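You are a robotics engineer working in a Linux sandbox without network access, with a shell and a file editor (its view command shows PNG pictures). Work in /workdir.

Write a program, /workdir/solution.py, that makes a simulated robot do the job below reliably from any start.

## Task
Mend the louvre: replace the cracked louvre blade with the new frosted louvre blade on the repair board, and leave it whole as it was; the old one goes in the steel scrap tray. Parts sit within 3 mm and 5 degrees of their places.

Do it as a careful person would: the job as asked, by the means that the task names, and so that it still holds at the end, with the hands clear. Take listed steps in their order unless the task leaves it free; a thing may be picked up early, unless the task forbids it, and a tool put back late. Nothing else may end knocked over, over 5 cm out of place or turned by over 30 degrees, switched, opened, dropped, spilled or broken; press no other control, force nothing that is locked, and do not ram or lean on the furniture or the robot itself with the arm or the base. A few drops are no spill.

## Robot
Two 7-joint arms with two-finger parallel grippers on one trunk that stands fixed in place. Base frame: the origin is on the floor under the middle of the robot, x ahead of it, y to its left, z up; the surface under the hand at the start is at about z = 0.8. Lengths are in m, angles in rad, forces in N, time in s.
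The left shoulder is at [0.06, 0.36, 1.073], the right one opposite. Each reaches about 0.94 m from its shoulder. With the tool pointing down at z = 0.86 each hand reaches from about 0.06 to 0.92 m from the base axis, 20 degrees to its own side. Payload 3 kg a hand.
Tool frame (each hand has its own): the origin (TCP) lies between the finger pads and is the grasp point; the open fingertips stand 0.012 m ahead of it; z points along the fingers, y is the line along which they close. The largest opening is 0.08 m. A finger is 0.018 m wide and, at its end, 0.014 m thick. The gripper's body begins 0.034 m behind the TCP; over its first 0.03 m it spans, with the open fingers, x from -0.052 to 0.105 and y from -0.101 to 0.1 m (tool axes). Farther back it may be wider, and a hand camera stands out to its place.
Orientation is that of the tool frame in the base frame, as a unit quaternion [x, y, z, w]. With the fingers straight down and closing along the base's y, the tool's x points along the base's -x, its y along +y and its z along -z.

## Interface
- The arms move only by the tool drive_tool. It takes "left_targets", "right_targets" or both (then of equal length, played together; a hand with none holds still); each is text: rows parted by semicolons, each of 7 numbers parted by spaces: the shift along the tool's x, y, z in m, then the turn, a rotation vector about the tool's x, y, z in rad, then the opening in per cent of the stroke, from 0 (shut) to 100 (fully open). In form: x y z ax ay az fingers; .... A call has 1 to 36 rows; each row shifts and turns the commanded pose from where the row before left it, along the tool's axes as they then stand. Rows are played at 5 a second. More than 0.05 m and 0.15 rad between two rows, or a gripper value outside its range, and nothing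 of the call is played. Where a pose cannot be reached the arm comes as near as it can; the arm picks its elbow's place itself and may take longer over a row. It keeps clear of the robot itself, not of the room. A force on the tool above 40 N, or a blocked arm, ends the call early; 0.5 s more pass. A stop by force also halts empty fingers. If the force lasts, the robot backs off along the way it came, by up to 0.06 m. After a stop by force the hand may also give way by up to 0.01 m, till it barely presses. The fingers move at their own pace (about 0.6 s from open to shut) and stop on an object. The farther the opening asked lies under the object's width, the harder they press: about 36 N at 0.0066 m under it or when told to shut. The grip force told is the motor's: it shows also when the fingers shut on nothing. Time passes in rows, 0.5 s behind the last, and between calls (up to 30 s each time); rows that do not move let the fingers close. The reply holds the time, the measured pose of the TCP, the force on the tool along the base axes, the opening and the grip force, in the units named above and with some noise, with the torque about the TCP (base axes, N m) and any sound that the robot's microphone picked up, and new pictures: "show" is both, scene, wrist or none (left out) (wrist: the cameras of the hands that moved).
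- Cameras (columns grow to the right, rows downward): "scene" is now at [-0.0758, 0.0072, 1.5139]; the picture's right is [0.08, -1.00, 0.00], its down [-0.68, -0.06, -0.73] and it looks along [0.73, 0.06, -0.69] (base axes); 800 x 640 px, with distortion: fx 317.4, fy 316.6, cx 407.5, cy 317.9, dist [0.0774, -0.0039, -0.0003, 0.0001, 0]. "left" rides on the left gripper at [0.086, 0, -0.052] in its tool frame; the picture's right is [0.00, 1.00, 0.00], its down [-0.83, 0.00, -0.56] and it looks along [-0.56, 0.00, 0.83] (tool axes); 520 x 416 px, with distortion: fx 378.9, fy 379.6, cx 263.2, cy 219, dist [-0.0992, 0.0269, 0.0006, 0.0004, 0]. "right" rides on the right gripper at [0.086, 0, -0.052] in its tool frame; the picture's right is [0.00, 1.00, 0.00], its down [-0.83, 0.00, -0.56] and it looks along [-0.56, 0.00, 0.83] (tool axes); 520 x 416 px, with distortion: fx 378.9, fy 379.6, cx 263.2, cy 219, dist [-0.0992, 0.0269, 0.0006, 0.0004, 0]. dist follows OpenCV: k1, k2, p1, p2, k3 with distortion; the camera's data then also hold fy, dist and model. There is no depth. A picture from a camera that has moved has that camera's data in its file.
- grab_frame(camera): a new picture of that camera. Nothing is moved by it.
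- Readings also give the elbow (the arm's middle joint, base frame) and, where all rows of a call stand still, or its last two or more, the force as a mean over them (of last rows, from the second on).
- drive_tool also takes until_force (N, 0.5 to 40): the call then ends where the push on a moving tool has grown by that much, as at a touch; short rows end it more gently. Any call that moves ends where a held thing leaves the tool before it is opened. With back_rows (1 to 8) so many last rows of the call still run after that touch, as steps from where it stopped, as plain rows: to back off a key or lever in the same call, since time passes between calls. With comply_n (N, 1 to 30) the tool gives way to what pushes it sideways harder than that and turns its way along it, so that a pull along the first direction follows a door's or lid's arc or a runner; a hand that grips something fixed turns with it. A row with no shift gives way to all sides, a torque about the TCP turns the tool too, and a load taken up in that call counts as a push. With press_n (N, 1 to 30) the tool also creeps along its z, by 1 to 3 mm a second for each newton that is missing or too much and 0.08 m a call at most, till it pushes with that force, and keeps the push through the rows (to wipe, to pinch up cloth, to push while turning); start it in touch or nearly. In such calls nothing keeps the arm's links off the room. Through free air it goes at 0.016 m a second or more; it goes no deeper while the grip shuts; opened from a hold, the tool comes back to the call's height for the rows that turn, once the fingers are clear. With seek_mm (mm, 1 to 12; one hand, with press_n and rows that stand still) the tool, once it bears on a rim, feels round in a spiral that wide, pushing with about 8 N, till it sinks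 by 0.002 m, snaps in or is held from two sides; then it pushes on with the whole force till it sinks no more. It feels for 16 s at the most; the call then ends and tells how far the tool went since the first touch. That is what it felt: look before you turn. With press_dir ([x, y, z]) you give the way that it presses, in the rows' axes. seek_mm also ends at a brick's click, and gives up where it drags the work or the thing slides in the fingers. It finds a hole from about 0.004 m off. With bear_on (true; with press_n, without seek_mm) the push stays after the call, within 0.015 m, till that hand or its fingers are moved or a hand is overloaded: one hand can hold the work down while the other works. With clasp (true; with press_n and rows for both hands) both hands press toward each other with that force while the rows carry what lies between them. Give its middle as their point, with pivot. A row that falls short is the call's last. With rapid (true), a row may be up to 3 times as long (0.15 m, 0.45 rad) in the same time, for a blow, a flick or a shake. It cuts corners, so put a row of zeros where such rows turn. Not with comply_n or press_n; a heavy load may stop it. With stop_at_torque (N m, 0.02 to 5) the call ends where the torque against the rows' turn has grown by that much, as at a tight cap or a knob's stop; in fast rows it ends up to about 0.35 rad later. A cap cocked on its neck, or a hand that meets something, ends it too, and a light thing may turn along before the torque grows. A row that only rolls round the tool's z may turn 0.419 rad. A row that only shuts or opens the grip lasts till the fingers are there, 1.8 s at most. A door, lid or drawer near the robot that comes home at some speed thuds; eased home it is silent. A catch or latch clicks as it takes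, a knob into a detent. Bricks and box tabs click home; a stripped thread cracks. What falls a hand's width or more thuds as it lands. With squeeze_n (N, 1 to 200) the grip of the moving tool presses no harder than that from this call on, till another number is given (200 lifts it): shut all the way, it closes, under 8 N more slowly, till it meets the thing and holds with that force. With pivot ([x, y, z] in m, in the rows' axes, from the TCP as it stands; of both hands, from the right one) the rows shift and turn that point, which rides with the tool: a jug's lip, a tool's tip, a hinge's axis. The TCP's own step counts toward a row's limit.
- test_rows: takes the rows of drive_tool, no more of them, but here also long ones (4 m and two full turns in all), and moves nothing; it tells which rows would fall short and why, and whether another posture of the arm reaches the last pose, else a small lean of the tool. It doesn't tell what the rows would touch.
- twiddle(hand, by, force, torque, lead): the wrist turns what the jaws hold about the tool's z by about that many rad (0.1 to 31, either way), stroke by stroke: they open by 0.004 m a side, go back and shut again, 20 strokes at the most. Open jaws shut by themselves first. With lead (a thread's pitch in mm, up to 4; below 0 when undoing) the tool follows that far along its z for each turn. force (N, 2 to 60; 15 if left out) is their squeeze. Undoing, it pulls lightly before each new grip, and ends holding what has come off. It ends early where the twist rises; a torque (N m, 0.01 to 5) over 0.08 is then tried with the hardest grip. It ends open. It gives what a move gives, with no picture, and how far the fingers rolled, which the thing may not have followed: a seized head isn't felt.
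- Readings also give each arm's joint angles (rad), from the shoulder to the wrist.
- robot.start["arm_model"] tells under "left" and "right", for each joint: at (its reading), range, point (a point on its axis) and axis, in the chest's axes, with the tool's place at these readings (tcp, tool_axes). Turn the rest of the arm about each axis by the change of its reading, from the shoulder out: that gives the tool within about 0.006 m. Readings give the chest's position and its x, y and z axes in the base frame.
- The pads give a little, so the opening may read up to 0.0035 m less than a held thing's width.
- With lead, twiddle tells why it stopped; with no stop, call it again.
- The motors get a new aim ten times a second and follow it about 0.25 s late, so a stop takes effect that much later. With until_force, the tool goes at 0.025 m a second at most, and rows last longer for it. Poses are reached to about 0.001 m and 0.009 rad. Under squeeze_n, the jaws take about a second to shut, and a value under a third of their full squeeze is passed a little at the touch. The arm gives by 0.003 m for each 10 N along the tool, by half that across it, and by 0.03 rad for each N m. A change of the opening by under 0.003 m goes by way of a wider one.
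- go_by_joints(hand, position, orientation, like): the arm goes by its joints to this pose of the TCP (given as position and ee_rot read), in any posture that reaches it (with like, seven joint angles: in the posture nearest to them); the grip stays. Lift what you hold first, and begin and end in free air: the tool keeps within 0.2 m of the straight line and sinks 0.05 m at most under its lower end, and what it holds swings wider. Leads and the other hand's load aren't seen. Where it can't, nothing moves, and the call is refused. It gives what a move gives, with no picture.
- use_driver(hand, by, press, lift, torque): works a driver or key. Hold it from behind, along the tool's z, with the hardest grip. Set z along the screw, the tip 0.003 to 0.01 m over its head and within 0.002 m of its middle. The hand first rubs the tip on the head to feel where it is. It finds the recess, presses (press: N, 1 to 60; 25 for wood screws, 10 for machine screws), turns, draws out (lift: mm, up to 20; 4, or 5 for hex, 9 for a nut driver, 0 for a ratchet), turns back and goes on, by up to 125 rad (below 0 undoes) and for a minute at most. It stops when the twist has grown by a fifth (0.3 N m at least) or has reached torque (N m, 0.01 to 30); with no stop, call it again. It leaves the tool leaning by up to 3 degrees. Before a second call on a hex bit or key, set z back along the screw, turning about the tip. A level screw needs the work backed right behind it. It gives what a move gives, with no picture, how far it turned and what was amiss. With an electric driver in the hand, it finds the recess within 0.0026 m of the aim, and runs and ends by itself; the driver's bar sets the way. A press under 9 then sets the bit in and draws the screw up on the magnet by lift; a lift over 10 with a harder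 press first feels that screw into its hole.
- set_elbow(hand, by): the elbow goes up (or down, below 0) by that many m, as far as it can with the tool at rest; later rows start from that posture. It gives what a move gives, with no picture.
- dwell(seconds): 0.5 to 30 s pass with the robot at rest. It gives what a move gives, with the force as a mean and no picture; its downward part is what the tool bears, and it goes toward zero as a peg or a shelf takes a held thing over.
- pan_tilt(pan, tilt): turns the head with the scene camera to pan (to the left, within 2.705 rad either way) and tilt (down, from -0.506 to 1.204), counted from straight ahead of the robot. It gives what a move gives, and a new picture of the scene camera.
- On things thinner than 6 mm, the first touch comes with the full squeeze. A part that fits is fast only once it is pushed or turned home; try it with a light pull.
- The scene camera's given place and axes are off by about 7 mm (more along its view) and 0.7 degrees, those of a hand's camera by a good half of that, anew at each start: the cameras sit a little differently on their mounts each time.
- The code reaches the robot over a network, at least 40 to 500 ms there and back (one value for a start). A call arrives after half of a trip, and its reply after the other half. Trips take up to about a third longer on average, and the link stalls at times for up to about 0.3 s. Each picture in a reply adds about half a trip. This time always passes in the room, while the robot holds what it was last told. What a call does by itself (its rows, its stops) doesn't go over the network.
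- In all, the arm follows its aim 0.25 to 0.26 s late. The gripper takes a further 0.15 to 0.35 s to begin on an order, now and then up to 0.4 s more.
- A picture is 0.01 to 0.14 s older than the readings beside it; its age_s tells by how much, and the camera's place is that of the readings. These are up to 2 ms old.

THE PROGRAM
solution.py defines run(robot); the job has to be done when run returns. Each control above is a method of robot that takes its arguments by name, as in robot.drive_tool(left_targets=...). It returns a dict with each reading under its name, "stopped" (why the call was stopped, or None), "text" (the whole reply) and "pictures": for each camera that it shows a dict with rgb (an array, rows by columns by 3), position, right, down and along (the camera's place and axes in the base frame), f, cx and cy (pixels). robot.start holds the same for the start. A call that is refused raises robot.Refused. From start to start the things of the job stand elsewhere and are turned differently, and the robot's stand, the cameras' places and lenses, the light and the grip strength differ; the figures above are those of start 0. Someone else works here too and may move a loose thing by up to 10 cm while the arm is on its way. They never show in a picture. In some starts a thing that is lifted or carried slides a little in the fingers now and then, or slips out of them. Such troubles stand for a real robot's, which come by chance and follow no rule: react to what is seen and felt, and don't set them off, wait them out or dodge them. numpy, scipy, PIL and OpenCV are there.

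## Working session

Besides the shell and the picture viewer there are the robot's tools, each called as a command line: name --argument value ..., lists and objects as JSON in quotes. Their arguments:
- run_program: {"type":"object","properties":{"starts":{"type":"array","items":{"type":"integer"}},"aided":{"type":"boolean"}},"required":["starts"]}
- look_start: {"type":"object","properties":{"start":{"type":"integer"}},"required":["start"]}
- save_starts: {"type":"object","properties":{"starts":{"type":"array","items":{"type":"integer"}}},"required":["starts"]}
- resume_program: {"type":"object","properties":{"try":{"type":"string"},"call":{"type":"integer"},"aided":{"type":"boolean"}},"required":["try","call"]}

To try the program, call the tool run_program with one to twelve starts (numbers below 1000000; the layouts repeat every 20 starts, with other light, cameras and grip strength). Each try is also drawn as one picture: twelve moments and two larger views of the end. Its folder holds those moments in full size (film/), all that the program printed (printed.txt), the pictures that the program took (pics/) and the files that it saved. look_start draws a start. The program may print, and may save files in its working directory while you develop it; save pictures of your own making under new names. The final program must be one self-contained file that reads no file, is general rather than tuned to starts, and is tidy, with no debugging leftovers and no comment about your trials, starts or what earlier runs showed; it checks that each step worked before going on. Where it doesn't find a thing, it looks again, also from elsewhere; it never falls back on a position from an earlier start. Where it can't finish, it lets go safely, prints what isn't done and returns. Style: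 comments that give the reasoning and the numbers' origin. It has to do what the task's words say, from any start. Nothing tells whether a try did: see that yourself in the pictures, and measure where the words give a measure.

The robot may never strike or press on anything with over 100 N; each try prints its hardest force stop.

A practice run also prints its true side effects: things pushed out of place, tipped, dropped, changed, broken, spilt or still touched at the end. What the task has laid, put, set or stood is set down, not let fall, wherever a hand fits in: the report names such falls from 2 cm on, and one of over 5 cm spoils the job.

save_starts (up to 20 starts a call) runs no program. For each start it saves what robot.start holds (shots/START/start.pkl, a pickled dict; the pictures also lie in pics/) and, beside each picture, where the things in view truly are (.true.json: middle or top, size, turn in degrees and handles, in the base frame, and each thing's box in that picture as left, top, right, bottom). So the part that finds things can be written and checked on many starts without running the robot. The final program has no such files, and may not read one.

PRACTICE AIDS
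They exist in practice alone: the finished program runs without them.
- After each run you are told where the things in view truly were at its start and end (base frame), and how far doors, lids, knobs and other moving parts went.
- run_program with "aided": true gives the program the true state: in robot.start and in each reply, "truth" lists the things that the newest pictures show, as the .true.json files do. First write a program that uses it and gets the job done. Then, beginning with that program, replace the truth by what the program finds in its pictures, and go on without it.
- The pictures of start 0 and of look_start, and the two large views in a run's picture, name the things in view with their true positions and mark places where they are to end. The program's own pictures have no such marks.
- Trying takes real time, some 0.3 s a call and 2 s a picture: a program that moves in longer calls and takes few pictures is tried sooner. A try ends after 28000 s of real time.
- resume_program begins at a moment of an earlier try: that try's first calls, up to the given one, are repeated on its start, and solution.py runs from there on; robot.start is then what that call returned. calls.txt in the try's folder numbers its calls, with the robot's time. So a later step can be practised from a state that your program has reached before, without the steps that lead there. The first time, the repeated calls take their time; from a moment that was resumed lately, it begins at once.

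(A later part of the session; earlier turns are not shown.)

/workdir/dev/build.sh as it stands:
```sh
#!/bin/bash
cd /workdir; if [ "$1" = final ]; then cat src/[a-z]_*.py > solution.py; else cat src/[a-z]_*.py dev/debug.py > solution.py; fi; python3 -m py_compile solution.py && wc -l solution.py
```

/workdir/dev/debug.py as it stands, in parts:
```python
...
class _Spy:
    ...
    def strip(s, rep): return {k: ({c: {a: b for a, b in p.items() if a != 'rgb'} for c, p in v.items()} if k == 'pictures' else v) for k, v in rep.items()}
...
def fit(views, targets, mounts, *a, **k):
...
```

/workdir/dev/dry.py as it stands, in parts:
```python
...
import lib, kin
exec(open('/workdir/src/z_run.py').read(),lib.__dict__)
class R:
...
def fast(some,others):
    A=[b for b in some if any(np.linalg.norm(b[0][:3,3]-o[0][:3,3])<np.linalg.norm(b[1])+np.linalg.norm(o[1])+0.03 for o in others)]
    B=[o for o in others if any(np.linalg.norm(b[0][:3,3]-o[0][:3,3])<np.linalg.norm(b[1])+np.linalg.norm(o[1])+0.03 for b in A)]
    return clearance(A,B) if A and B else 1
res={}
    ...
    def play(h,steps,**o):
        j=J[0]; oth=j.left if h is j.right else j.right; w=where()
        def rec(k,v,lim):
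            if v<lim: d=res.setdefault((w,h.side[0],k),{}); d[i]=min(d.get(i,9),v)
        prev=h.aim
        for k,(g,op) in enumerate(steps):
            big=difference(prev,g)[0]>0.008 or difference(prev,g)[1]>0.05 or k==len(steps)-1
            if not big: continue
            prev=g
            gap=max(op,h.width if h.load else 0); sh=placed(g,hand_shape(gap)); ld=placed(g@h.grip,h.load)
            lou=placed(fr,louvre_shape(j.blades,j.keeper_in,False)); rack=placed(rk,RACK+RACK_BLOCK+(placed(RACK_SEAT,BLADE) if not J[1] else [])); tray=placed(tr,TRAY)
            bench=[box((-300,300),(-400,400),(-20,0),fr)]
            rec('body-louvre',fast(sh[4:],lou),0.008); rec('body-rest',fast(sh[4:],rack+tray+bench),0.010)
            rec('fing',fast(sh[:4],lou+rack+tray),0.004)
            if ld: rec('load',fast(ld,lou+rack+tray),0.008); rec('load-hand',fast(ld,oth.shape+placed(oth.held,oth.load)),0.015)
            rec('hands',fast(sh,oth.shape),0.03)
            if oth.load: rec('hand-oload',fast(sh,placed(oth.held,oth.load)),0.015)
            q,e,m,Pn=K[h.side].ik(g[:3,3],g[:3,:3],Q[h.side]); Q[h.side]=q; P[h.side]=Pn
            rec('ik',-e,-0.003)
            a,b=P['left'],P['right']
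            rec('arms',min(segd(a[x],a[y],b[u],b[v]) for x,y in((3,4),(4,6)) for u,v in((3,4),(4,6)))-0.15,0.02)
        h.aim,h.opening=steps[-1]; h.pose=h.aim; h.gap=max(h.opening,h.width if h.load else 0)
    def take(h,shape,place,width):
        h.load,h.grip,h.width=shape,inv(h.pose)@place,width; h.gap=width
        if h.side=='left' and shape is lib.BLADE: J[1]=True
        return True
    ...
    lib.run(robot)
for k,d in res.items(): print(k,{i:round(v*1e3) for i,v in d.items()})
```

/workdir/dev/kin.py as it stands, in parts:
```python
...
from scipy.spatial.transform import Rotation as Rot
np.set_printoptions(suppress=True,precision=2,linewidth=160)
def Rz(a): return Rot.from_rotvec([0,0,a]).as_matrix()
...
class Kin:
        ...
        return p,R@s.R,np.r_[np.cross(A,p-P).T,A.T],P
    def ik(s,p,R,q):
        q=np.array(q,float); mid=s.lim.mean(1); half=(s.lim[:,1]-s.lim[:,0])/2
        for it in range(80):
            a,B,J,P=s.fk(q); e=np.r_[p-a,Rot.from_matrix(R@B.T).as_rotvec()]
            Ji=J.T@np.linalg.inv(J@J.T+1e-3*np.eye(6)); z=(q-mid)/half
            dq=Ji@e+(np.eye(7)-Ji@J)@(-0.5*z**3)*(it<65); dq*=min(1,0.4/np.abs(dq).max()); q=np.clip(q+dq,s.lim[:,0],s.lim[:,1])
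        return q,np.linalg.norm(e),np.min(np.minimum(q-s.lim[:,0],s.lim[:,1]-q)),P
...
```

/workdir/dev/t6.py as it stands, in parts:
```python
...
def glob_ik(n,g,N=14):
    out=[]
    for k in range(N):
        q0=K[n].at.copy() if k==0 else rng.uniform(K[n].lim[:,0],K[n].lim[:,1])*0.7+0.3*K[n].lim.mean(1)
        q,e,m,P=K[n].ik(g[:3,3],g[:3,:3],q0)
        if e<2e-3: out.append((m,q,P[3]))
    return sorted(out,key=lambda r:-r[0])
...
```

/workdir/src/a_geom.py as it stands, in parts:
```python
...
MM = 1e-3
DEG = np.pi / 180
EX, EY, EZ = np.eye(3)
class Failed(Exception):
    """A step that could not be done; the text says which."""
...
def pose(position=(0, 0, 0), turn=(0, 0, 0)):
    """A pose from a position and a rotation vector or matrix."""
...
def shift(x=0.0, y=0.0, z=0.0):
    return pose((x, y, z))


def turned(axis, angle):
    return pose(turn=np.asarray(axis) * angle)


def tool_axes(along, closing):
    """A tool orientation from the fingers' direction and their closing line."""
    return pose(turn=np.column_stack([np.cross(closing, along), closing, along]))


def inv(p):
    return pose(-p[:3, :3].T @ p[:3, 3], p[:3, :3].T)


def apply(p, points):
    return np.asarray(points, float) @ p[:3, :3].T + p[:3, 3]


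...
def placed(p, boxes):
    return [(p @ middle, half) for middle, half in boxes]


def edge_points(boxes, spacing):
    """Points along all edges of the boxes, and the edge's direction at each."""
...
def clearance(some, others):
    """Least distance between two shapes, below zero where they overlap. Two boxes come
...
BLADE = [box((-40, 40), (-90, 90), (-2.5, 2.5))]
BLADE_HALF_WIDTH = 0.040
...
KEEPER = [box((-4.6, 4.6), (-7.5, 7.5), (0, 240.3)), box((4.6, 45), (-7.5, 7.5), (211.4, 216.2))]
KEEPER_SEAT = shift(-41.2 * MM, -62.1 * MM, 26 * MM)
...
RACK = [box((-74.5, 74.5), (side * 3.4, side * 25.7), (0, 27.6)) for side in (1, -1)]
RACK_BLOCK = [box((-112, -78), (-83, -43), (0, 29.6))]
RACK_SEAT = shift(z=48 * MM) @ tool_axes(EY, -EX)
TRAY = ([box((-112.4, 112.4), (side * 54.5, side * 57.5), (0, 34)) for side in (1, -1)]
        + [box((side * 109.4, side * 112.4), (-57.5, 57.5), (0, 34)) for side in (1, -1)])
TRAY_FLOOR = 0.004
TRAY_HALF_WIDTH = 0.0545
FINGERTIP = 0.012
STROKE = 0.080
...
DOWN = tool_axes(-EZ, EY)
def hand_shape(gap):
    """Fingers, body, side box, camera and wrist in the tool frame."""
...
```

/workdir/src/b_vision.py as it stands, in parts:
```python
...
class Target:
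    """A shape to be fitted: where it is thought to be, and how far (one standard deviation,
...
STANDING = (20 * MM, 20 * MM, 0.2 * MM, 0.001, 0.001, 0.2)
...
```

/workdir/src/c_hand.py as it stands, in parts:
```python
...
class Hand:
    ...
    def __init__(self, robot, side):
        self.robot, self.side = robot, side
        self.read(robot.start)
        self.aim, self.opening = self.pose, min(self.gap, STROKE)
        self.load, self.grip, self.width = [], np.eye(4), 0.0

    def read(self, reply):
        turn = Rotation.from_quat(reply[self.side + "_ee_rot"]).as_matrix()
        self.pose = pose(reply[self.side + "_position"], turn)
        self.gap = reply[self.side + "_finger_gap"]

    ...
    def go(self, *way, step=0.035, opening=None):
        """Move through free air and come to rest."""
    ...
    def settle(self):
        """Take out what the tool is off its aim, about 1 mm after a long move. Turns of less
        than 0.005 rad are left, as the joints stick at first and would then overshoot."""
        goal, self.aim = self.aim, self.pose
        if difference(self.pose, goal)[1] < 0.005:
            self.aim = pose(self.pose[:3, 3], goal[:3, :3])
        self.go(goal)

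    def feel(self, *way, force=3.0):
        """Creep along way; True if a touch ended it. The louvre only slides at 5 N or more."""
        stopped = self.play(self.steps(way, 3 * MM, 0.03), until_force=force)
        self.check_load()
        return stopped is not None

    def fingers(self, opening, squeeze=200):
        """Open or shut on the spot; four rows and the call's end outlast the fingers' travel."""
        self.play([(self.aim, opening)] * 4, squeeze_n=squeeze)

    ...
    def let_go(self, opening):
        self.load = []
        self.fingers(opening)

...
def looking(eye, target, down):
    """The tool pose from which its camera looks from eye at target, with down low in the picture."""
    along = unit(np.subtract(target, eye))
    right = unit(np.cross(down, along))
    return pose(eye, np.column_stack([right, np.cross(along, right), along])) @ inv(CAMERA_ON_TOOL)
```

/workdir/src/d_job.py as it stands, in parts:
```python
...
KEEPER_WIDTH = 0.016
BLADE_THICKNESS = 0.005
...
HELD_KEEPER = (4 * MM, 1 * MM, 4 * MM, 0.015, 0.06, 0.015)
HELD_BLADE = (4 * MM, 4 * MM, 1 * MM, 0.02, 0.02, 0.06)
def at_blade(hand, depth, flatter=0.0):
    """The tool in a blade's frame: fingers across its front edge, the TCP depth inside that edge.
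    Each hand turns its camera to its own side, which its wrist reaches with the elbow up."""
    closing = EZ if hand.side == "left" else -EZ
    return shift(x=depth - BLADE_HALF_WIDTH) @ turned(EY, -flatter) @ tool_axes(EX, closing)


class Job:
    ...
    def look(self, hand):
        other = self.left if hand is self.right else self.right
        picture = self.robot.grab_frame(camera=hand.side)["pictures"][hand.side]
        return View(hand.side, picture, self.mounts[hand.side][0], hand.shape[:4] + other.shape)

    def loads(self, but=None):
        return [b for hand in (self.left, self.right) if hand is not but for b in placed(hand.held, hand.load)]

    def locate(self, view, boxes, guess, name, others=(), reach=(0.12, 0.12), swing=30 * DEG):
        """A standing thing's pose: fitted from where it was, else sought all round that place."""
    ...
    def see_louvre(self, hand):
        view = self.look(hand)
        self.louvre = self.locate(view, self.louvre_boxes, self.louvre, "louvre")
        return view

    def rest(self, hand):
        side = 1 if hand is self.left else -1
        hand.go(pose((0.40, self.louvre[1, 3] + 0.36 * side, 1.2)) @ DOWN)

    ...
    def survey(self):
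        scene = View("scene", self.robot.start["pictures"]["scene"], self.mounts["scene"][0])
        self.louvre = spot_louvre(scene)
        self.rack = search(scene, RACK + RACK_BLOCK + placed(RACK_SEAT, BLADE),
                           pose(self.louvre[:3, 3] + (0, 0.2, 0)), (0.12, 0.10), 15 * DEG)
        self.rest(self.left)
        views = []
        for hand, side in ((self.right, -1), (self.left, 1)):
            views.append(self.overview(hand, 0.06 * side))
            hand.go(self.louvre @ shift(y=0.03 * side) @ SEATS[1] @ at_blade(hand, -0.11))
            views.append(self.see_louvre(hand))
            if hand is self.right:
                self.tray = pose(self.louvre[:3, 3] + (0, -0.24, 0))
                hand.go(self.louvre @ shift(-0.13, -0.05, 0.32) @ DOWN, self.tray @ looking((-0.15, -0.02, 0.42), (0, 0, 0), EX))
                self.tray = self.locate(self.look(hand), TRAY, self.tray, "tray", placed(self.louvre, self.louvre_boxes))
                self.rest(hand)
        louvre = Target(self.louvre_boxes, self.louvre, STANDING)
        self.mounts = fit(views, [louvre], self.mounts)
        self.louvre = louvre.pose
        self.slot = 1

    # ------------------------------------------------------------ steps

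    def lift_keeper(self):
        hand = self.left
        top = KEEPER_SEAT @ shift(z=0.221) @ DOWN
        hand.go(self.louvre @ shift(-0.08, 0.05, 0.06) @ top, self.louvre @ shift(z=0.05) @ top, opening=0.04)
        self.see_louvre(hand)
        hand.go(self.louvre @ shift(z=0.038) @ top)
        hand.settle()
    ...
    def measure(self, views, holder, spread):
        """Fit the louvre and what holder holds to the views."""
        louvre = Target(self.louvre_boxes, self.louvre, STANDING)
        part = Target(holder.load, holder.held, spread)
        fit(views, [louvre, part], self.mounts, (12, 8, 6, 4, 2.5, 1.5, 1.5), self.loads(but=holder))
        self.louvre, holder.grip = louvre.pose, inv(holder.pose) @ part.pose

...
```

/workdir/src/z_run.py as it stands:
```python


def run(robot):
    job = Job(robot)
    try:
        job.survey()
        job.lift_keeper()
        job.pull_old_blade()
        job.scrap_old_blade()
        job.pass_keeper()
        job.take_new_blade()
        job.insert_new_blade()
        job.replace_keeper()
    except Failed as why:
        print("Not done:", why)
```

```bash
cd /workdir; python3 - <<'E'
p='src/d_job.py'; s=open(p).read()
s=s[:s.index('    # ------------------------------------------------------------ steps')]
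s+='''    def measure(self, holder, spread):
        """Fit the louvre and what holder holds to a picture from each hand."""
        views = [self.look(self.left), self.look(self.right)]
        louvre = Target(self.louvre_boxes, self.louvre, STANDING)
        part = Target(holder.load, holder.held, spread)
        fit(views, [louvre, part], self.mounts, (12, 8, 6, 4, 2.5, 1.5, 1.5), self.loads(but=holder))
        self.louvre, holder.grip = louvre.pose, inv(holder.pose) @ part.pose

    def way_round(self, hand):
        """From in front of the slots to beside the louvre, a blade's half length clear of it."""
        return [self.louvre @ shift(-0.13, 0, 0.25) @ turned(EY, 75 * DEG) @ at_blade(hand, BLADE_HALF_WIDTH),
                self.louvre @ pose((-0.145, 0.12 * hand.out, 0.27), (0, 0, -45 * DEG * hand.out)) @ DOWN]

    # ------------------------------------------------------------ steps

    def lift_keeper(self, hand):
        top = KEEPER_SEAT @ shift(z=0.221) @ DOWN
        hand.go(self.louvre @ shift(-0.04, 0, 0.07) @ top, self.louvre @ shift(z=0.05) @ top, opening=0.04)
        self.see_louvre(hand)
        hand.go(self.louvre @ shift(z=0.038) @ top)
        hand.settle()
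        if hand.feel(self.louvre @ top):
            raise Failed("the hand met something above the keeper")
        hand.fingers(0)
        if not hand.take(KEEPER, self.louvre @ KEEPER_SEAT, KEEPER_WIDTH):
            raise Failed("the keeper was missed")
        self.keeper_in = False
        hand.go(shift(z=0.026) @ hand.aim, step=0.006)
        hand.go(self.louvre @ shift(-0.08, 0, 0.04) @ top, self.louvre @ shift(-0.12, 0.22 * hand.out, 0.30) @ DOWN, step=0.025)

    def seat_keeper(self, hand):
        other = self.left if hand is self.right else self.right

        def holding(out, high):
            return self.louvre @ shift(-out, 0, high) @ KEEPER_SEAT @ inv(hand.grip)

        hand.go(holding(0.08, 0.04), holding(0.01, 0.022), step=0.02)
        eye = (-0.20, 0.16, 0.28) if other is self.left else (-0.16, -0.31, 0.28)
        other.go(self.louvre @ looking(eye, (-0.04, -0.062, 0.125), EZ), opening=STROKE)
        for _ in range(2):
            self.measure(hand, HELD_KEEPER)
            hand.go(holding(0, 0.016), step=0.005)
            hand.settle()
        hand.feel(holding(0, -0.002))
        self.measure(hand, HELD_KEEPER)
        if (inv(self.louvre @ KEEPER_SEAT) @ hand.held)[2, 3] > 0.003:
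            raise Failed("the keeper would not go in")
        hand.let_go(0.04)
        self.keeper_in = True
        hand.go(shift(z=0.05) @ hand.aim, step=0.015)
        self.see_louvre(other)
        self.rest(other)
        self.rest(hand)

    def pull_old_blade(self):
        hand = self.right
        flatter = 9 * DEG
        hand.go(*self.way_round(hand)[::-1], self.seat @ at_blade(hand, -0.06, flatter),
                self.seat @ at_blade(hand, -0.04, flatter), opening=0.02)
        self.see_louvre(hand)
        hand.go(self.seat @ at_blade(hand, -0.02, flatter))
        hand.settle()
        hand.feel(self.seat @ at_blade(hand, 0.002, flatter))
        hand.fingers(0, squeeze=10)
        hand.go(self.seat @ shift(x=-0.018) @ at_blade(hand, 0.002), step=0.002)
        hand.fingers(0)
        if not hand.take(BLADE, self.seat @ shift(x=-0.018), BLADE_THICKNESS):
            raise Failed("the cracked blade was missed")
        self.blades.remove(self.slot)
        hand.go(self.seat @ shift(x=-0.09) @ at_blade(hand, 0.002), step=0.006)

    def scrap_old_blade(self):
        hand = self.right

        def lean(angle):
            return tool_axes((0, np.cos(angle), -np.sin(angle)), (0, np.sin(angle), np.cos(angle)))

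        hand.go(*self.way_round(hand), self.tray @ shift(-0.08, -0.02, 0.28) @ lean(85 * DEG), step=0.025)
        self.tray = self.locate(self.look(hand), TRAY, self.tray, "tray", placed(self.louvre, self.louvre_boxes))
        foot = self.tray @ shift(0, TRAY_HALF_WIDTH - 0.0055, TRAY_FLOOR + 0.0015)
        touch = foot @ lean(55 * DEG) @ shift(z=-0.078)
        hand.go(shift(z=0.10) @ touch, shift(z=0.008) @ touch, step=0.02)
        hand.feel(shift(z=-0.006) @ touch)
        hand.load = []
        steps = []
        for share in np.linspace(0, 1, 16):
            tilt, gap = (52 - 36 * share) * DEG, min(0.03, 0.011 + 0.045 * share)
            edge = shift(0, -0.08 * np.cos(tilt), 0.08 * np.sin(tilt))
            steps.append((foot @ edge @ lean((55 + 10 * share) * DEG) @ shift(y=gap / 2 - 0.002), gap))
        hand.play(steps[:1] * 2 + steps)
        hand.go(hand.aim @ shift(z=-0.02), step=0.005)
        hand.go(shift(z=0.12) @ hand.aim, self.tray @ shift(-0.08, -0.02, 0.28) @ lean(85 * DEG))
        self.look(hand)
        self.rest(hand)

    def take_new_blade(self):
        hand = self.left
        louvre = placed(self.louvre, self.louvre_boxes)
        hand.go(self.rack @ looking((-0.15, 0.09, 0.31), (0, 0, 0.04), EX), opening=STROKE)
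        view = self.look(hand)
        self.rack = self.locate(view, RACK + RACK_BLOCK + placed(RACK_SEAT, BLADE), self.rack, "rack", louvre)
        blade = Target(BLADE, self.rack @ RACK_SEAT, (0.3 * MM, 20 * MM, 1 * MM, 0.015, 0.05, 0.002))
        rack = Target(RACK + RACK_BLOCK, self.rack, STANDING)
        fit([view], [rack, blade], self.mounts, others=louvre)
        self.rack = rack.pose
        top = apply(inv(self.rack) @ blade.pose, (-BLADE_HALF_WIDTH, 0, 0))
        middle = top[0]

        def grasp(x, up=0.0, aside=0.0):
            return self.rack @ shift(x, top[1] + aside, top[2] - 0.004 + up) @ DOWN

        def room(x):
            return min(clearance(placed(grasp(x, up), hand_shape(0.025)), louvre) for up in (0, 0.025))

        places = sorted(np.arange(-0.08, 0.051, 0.005), key=lambda x: max(-x, 1.6 * x))
        place = next(x for x in places if room(x) > 0.008)
        slid = float(np.clip(place, -0.055, 0.025))
        hand.go(grasp(place, 0.15, 0.06), grasp(place, 0.025, 0.06), grasp(place, 0.025), opening=0.025, step=0.025)
        hand.settle()
        hand.feel(grasp(place))
        if abs(slid - middle) > 0.015:
            hand.fingers(0)
            hand.go(grasp(place, 0.002), grasp(place + slid - middle, 0.002), grasp(place + slid - middle), step=0.008)
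            hand.fingers(0.025)
            hand.go(grasp(place), step=0.015)
            middle = slid
        hand.fingers(0)
        if not hand.take(BLADE, grasp(middle) @ inv(at_blade(hand, 0.004)), BLADE_THICKNESS):
            raise Failed("the new blade was missed")
        hand.go(grasp(place, 0.026), step=0.008)
        hand.go(grasp(place, 0.03, 0.06), grasp(place, 0.18, 0.06), grasp(-0.13, 0.19, 0.03), step=0.02)

    def insert_new_blade(self):
        hand = self.left

        def holding(out, high=0.0):
            return self.seat @ shift(-out, 0, high) @ inv(hand.grip)

        hand.go(*self.way_round(hand)[::-1], holding(0.10), holding(0.085, 1.5 * MM), step=0.025)
        self.right.go(self.louvre @ pose((-0.15, -0.21, 0.30), (0, 0, 30 * DEG)) @ DOWN, step=0.025)
        for _ in range(2):
            self.measure(hand, HELD_BLADE)
            hand.go(holding(0.075, 1.5 * MM), step=0.005)
            hand.settle()
        depth = inv(hand.grip)[0, 3] + BLADE_HALF_WIDTH
        if hand.feel(holding(0.056, 1.5 * MM), holding(0.052, 0.6 * MM), holding(0.013 + depth, 0.6 * MM), force=4):
            raise Failed("the new blade would not go in")
        self.look(self.right)
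        hand.let_go(0.02)
        hand.go(self.seat @ at_blade(hand, -0.04, 9 * DEG), step=0.008)
        self.look(self.right)
        hand.fingers(0)
        hand.feel(self.seat @ at_blade(hand, 0.002 - FINGERTIP, 9 * DEG), force=2.5)
        hand.go(self.seat @ at_blade(hand, -0.06, 9 * DEG), step=0.02)
        self.blades.add(self.slot)
        self.see_louvre(hand)
        hand.go(*self.way_round(hand))
        self.rest(hand)
'''
s=s.replace('''        side = 1 if hand is self.left else -1
        hand.go(pose((0.40, self.louvre[1, 3] + 0.36 * side, 1.2)) @ DOWN)''','''        hand.go(pose((0.40, self.louvre[1, 3] + 0.36 * hand.out, 1.2)) @ DOWN)''')
s=s.replace('''                self.rest(hand)
        louvre = Target''','''                self.rest(hand)
        hand.go(self.louvre @ shift(-0.13, 0.03, 0.32) @ DOWN)
        louvre = Target''')
open(p,'w').write(s)
p='src/c_hand.py'; s=open(p).read()
s=s.replace('''        self.robot, self.side = robot, side
''','''        self.robot, self.side = robot, side
        self.out = 1 if side == "left" else -1
''')
open(p,'w').write(s)
open('src/z_run.py','w').write('''

def run(robot):
    job = Job(robot)
    try:
        job.survey()
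        job.lift_keeper(job.left)
        job.pull_old_blade()
        job.scrap_old_blade()
        job.seat_keeper(job.left)
        job.lift_keeper(job.right)
        job.take_new_blade()
        job.insert_new_blade()
        job.seat_keeper(job.right)
    except Failed as why:
        print("Not done:", why)
''')
p='dev/dry.py'; s=open(p).read()
s=s.replace("""    return clearance(A,B) if A and B else 1""","""    if not(A and B): return 1
    least=1
    for f,g in((A,B),(B,A)):
        pts=np.vstack([apply(m,UNIT(h)) for m,h in f])
        for m,h in g:
            o=np.abs((pts-m[:3,3])@m[:3,:3])-h; least=min(least,(np.linalg.norm(np.maximum(o,0),axis=1)+np.minimum(o.max(1),0)).min())
    return least
_U={}
def UNIT(h):
    k=tuple(np.round(h,5))
    if k not in _U: _U[k]=edge_points([(np.eye(4),h)],0.006)[0]
    return _U[k]""")
s=s.replace("for k,d in res.items(): print(k,{i:round(v*1e3) for i,v in d.items()})","""src=''.join(open(f).read() for f in sorted(glob.glob('/workdir/src/[a-y]_*.py'))).split('\\n')
for k,d in sorted(res.items(),key=lambda r:int(r[0][0].split(':')[1])):
    v=np.array(list(d.values()))
    if k[2] in('fing','hand-oload') and np.ptp(v)<0.002 and len(d)>1: continue
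    print(*k,{i:round(v*1e3) for i,v in d.items()},'|',src[int(k[0].split(':')[1])-1].strip()[:50])""")
s=s.replace("np.set_printoptions","np.set_printoptions")
open(p,'w').write(s)
p='dev/kin.py'; s=open(p).read()
s=s.replace("def ik(s,p,R,q):","def ik(s,p,R,q,N=80):").replace("range(80)","range(N)").replace("(it<65)","(it<N*0.7)")
open(p,'w').write(s)
E
sed -i 's/g\[:3,:3\],Q\[h.side\])/g[:3,:3],Q[h.side],16)/' dev/dry.py; cd dev; export OMP_NUM_THREADS=1 OPENBLAS_NUM_THREADS=1; time python3 dry.py 0 2 10 13 14 15
```

```text
lift_keeper:647 l load {0: -1, 2: -1, 10: -1, 13: -1, 14: -1, 15: -1} | hand.go(shift(z=0.026) @ hand.aim, step=0.006)
lift_keeper:647 r load {0: -1, 2: -1, 10: -1, 13: -1, 14: -1, 15: -1} | hand.go(shift(z=0.026) @ hand.aim, step=0.006)
lift_keeper:648 l load {0: -4, 13: -3} | hand.go(self.louvre @ shift(-0.08, 0, 0.04) @ top,
seat_keeper:656 l load {0: -4, 13: -3} | hand.go(holding(0.08, 0.04), holding(0.01, 0.022),
seat_keeper:658 r hands {10: 28, 13: 29} | other.go(self.louvre @ looking(eye, (-0.04, -0.062
seat_keeper:658 r ik {10: -95, 13: -94} | other.go(self.louvre @ looking(eye, (-0.04, -0.062
seat_keeper:658 l ik {15: -117} | other.go(self.louvre @ looking(eye, (-0.04, -0.062
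seat_keeper:661 l load {0: 2, 2: 2, 10: 2, 13: 2, 14: 2, 15: 2} | hand.go(holding(0, 0.016), step=0.005)
seat_keeper:661 r load {0: 2, 2: 2, 10: 2, 13: 2, 14: 2, 15: 2} | hand.go(holding(0, 0.016), step=0.005)
seat_keeper:662 l load {0: 2, 2: 2, 10: 2, 13: 2, 14: 2, 15: 2} | hand.settle()
seat_keeper:662 r load {0: 2, 2: 2, 10: 2, 13: 2, 14: 2, 15: 2} | hand.settle()
seat_keeper:663 l load {0: -5, 2: -5, 10: -5, 13: -5, 14: -5, 15: -5} | hand.feel(holding(0, -0.002))
seat_keeper:663 r load {0: -5, 2: -5, 10: -5, 13: -5, 14: -5, 15: -5} | hand.feel(holding(0, -0.002))
seat_keeper:671 r ik {10: -103, 13: -20} | self.rest(other)
seat_keeper:671 r hands {10: 28} | self.rest(other)
seat_keeper:671 l ik {15: -83} | self.rest(other)
pull_old_blade:677 r ik {14: -151} | hand.go(*self.way_round(hand)[::-1], self.seat @ a
pull_old_blade:680 r ik {14: -170} | hand.go(self.seat @ at_blade(hand, -0.02, flatter)
pull_old_blade:681 r ik {14: -170} | hand.settle()
pull_old_blade:682 r body-louvre {0: 3, 2: 3, 10: 3, 13: 3, 14: 3, 15: 3} | hand.feel(self.seat @ at_blade(hand, 0.002, flatte
pull_old_blade:682 r ik {14: -184} | hand.feel(self.seat @ at_blade(hand, 0.002, flatte
pull_old_blade:683 r body-louvre {0: 3, 2: 3, 10: 3, 13: 3, 14: 3, 15: 3} | hand.fingers(0, squeeze=10)
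pull_old_blade:683 r ik {14: -184} | hand.fingers(0, squeeze=10)
pull_old_blade:684 r body-louvre {0: 5, 2: 5, 10: 5, 13: 5, 14: 5, 15: 5} | hand.go(self.seat @ shift(x=-0.018) @ at_blade(han
pull_old_blade:684 r ik {14: -128} | hand.go(self.seat @ shift(x=-0.018) @ at_blade(han
pull_old_blade:685 r body-louvre {0: 8, 2: 8, 10: 8, 13: 8, 14: 8, 15: 8} | hand.fingers(0)
pull_old_blade:689 r load {0: 2, 2: 2, 10: 2, 13: 2, 14: 2, 15: 2} | hand.go(self.seat @ shift(x=-0.09) @ at_blade(hand
scrap_old_blade:697 r load {13: 7} | hand.go(*self.way_round(hand), self.tray @ shift(-
scrap_old_blade:701 r load {0: 3, 2: 3, 10: 3, 13: 3, 14: 3, 15: 3} | hand.go(shift(z=0.10) @ touch, shift(z=0.008) @ to
scrap_old_blade:702 r load {0: 3, 2: 3, 10: 3, 13: 3, 14: 3, 15: 3} | hand.feel(shift(z=-0.006) @ touch)
take_new_blade:737 l ik {10: -72} | hand.go(grasp(place, 0.15, 0.06), grasp(place, 0.0
take_new_blade:742 l ik {2: -42, 10: -79} | hand.go(grasp(place, 0.002), grasp(place + slid - 
take_new_blade:743 l ik {2: -42, 10: -79} | hand.fingers(0.025)
take_new_blade:744 l ik {2: -3, 10: -46} | hand.go(grasp(place), step=0.015)
take_new_blade:749 l load {0: 1, 2: 1, 10: 1, 13: 1, 14: 1, 15: 1} | hand.go(grasp(place, 0.026), step=0.008)
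take_new_blade:750 l load {0: 7, 2: 7, 10: 7, 13: 7, 14: 7, 15: 7} | hand.go(grasp(place, 0.03, 0.06), grasp(place, 0.1
take_new_blade:750 l ik {10: -63} | hand.go(grasp(place, 0.03, 0.06), grasp(place, 0.1
insert_new_blade:758 l load {2: 6} | hand.go(*self.way_round(hand)[::-1], holding(0.10)
insert_new_blade:762 l load {0: 7, 2: 7, 10: 7, 13: 7, 14: 7, 15: 7} | hand.go(holding(0.075, 1.5 * MM), step=0.005)
insert_new_blade:763 l load {0: 7, 2: 7, 10: 7, 13: 7, 14: 7, 15: 7} | hand.settle()
insert_new_blade:765 l load {0: 2, 2: 2, 10: 2, 13: 2, 14: 2, 15: 2} | if hand.feel(holding(0.056, 1.5 * MM), holding(0.0
insert_new_blade:765 l ik {0: -43} | if hand.feel(holding(0.056, 1.5 * MM), holding(0.0
insert_new_blade:765 l body-louvre {0: 5, 2: 5, 10: 5, 13: 5, 14: 5, 15: 5} | if hand.feel(holding(0.056, 1.5 * MM), holding(0.0
insert_new_blade:768 l body-louvre {0: 5, 2: 5, 10: 5, 13: 5, 14: 5, 15: 5} | hand.let_go(0.02)
insert_new_blade:768 l ik {0: -44} | hand.let_go(0.02)
insert_new_blade:769 l ik {0: -205} | hand.go(self.seat @ at_blade(hand, -0.04, 9 * DEG)
insert_new_blade:771 l ik {0: -205} | hand.fingers(0)
insert_new_blade:772 l ik {0: -235} | hand.feel(self.seat @ at_blade(hand, 0.002 - FINGE
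insert_new_blade:773 l ik {0: -220} | hand.go(self.seat @ at_blade(hand, -0.06, 9 * DEG)
real	1m10.793s
user	1m10.259s
sys	0m0.192s
```

```bash
cd /workdir; python3 - <<'E'
p='src/d_job.py'; s=open(p).read()
s=s.replace("hand.go(self.louvre @ shift(-0.08, 0, 0.04) @ top, self.louvre @ shift(-0.12, 0.22 * hand.out, 0.30) @ DOWN, step=0.025)","hand.go(self.louvre @ shift(-0.08, 0, 0.06) @ top, self.louvre @ shift(-0.12, 0.22 * hand.out, 0.325) @ DOWN, step=0.025)")
s=s.replace("hand.go(holding(0.08, 0.04), holding(0.01, 0.022), step=0.02)","hand.go(holding(0.08, 0.06), holding(0.01, 0.022), step=0.02)")
open(p,'w').write(s)
E
dev/build.sh
```

```text
849 solution.py
```

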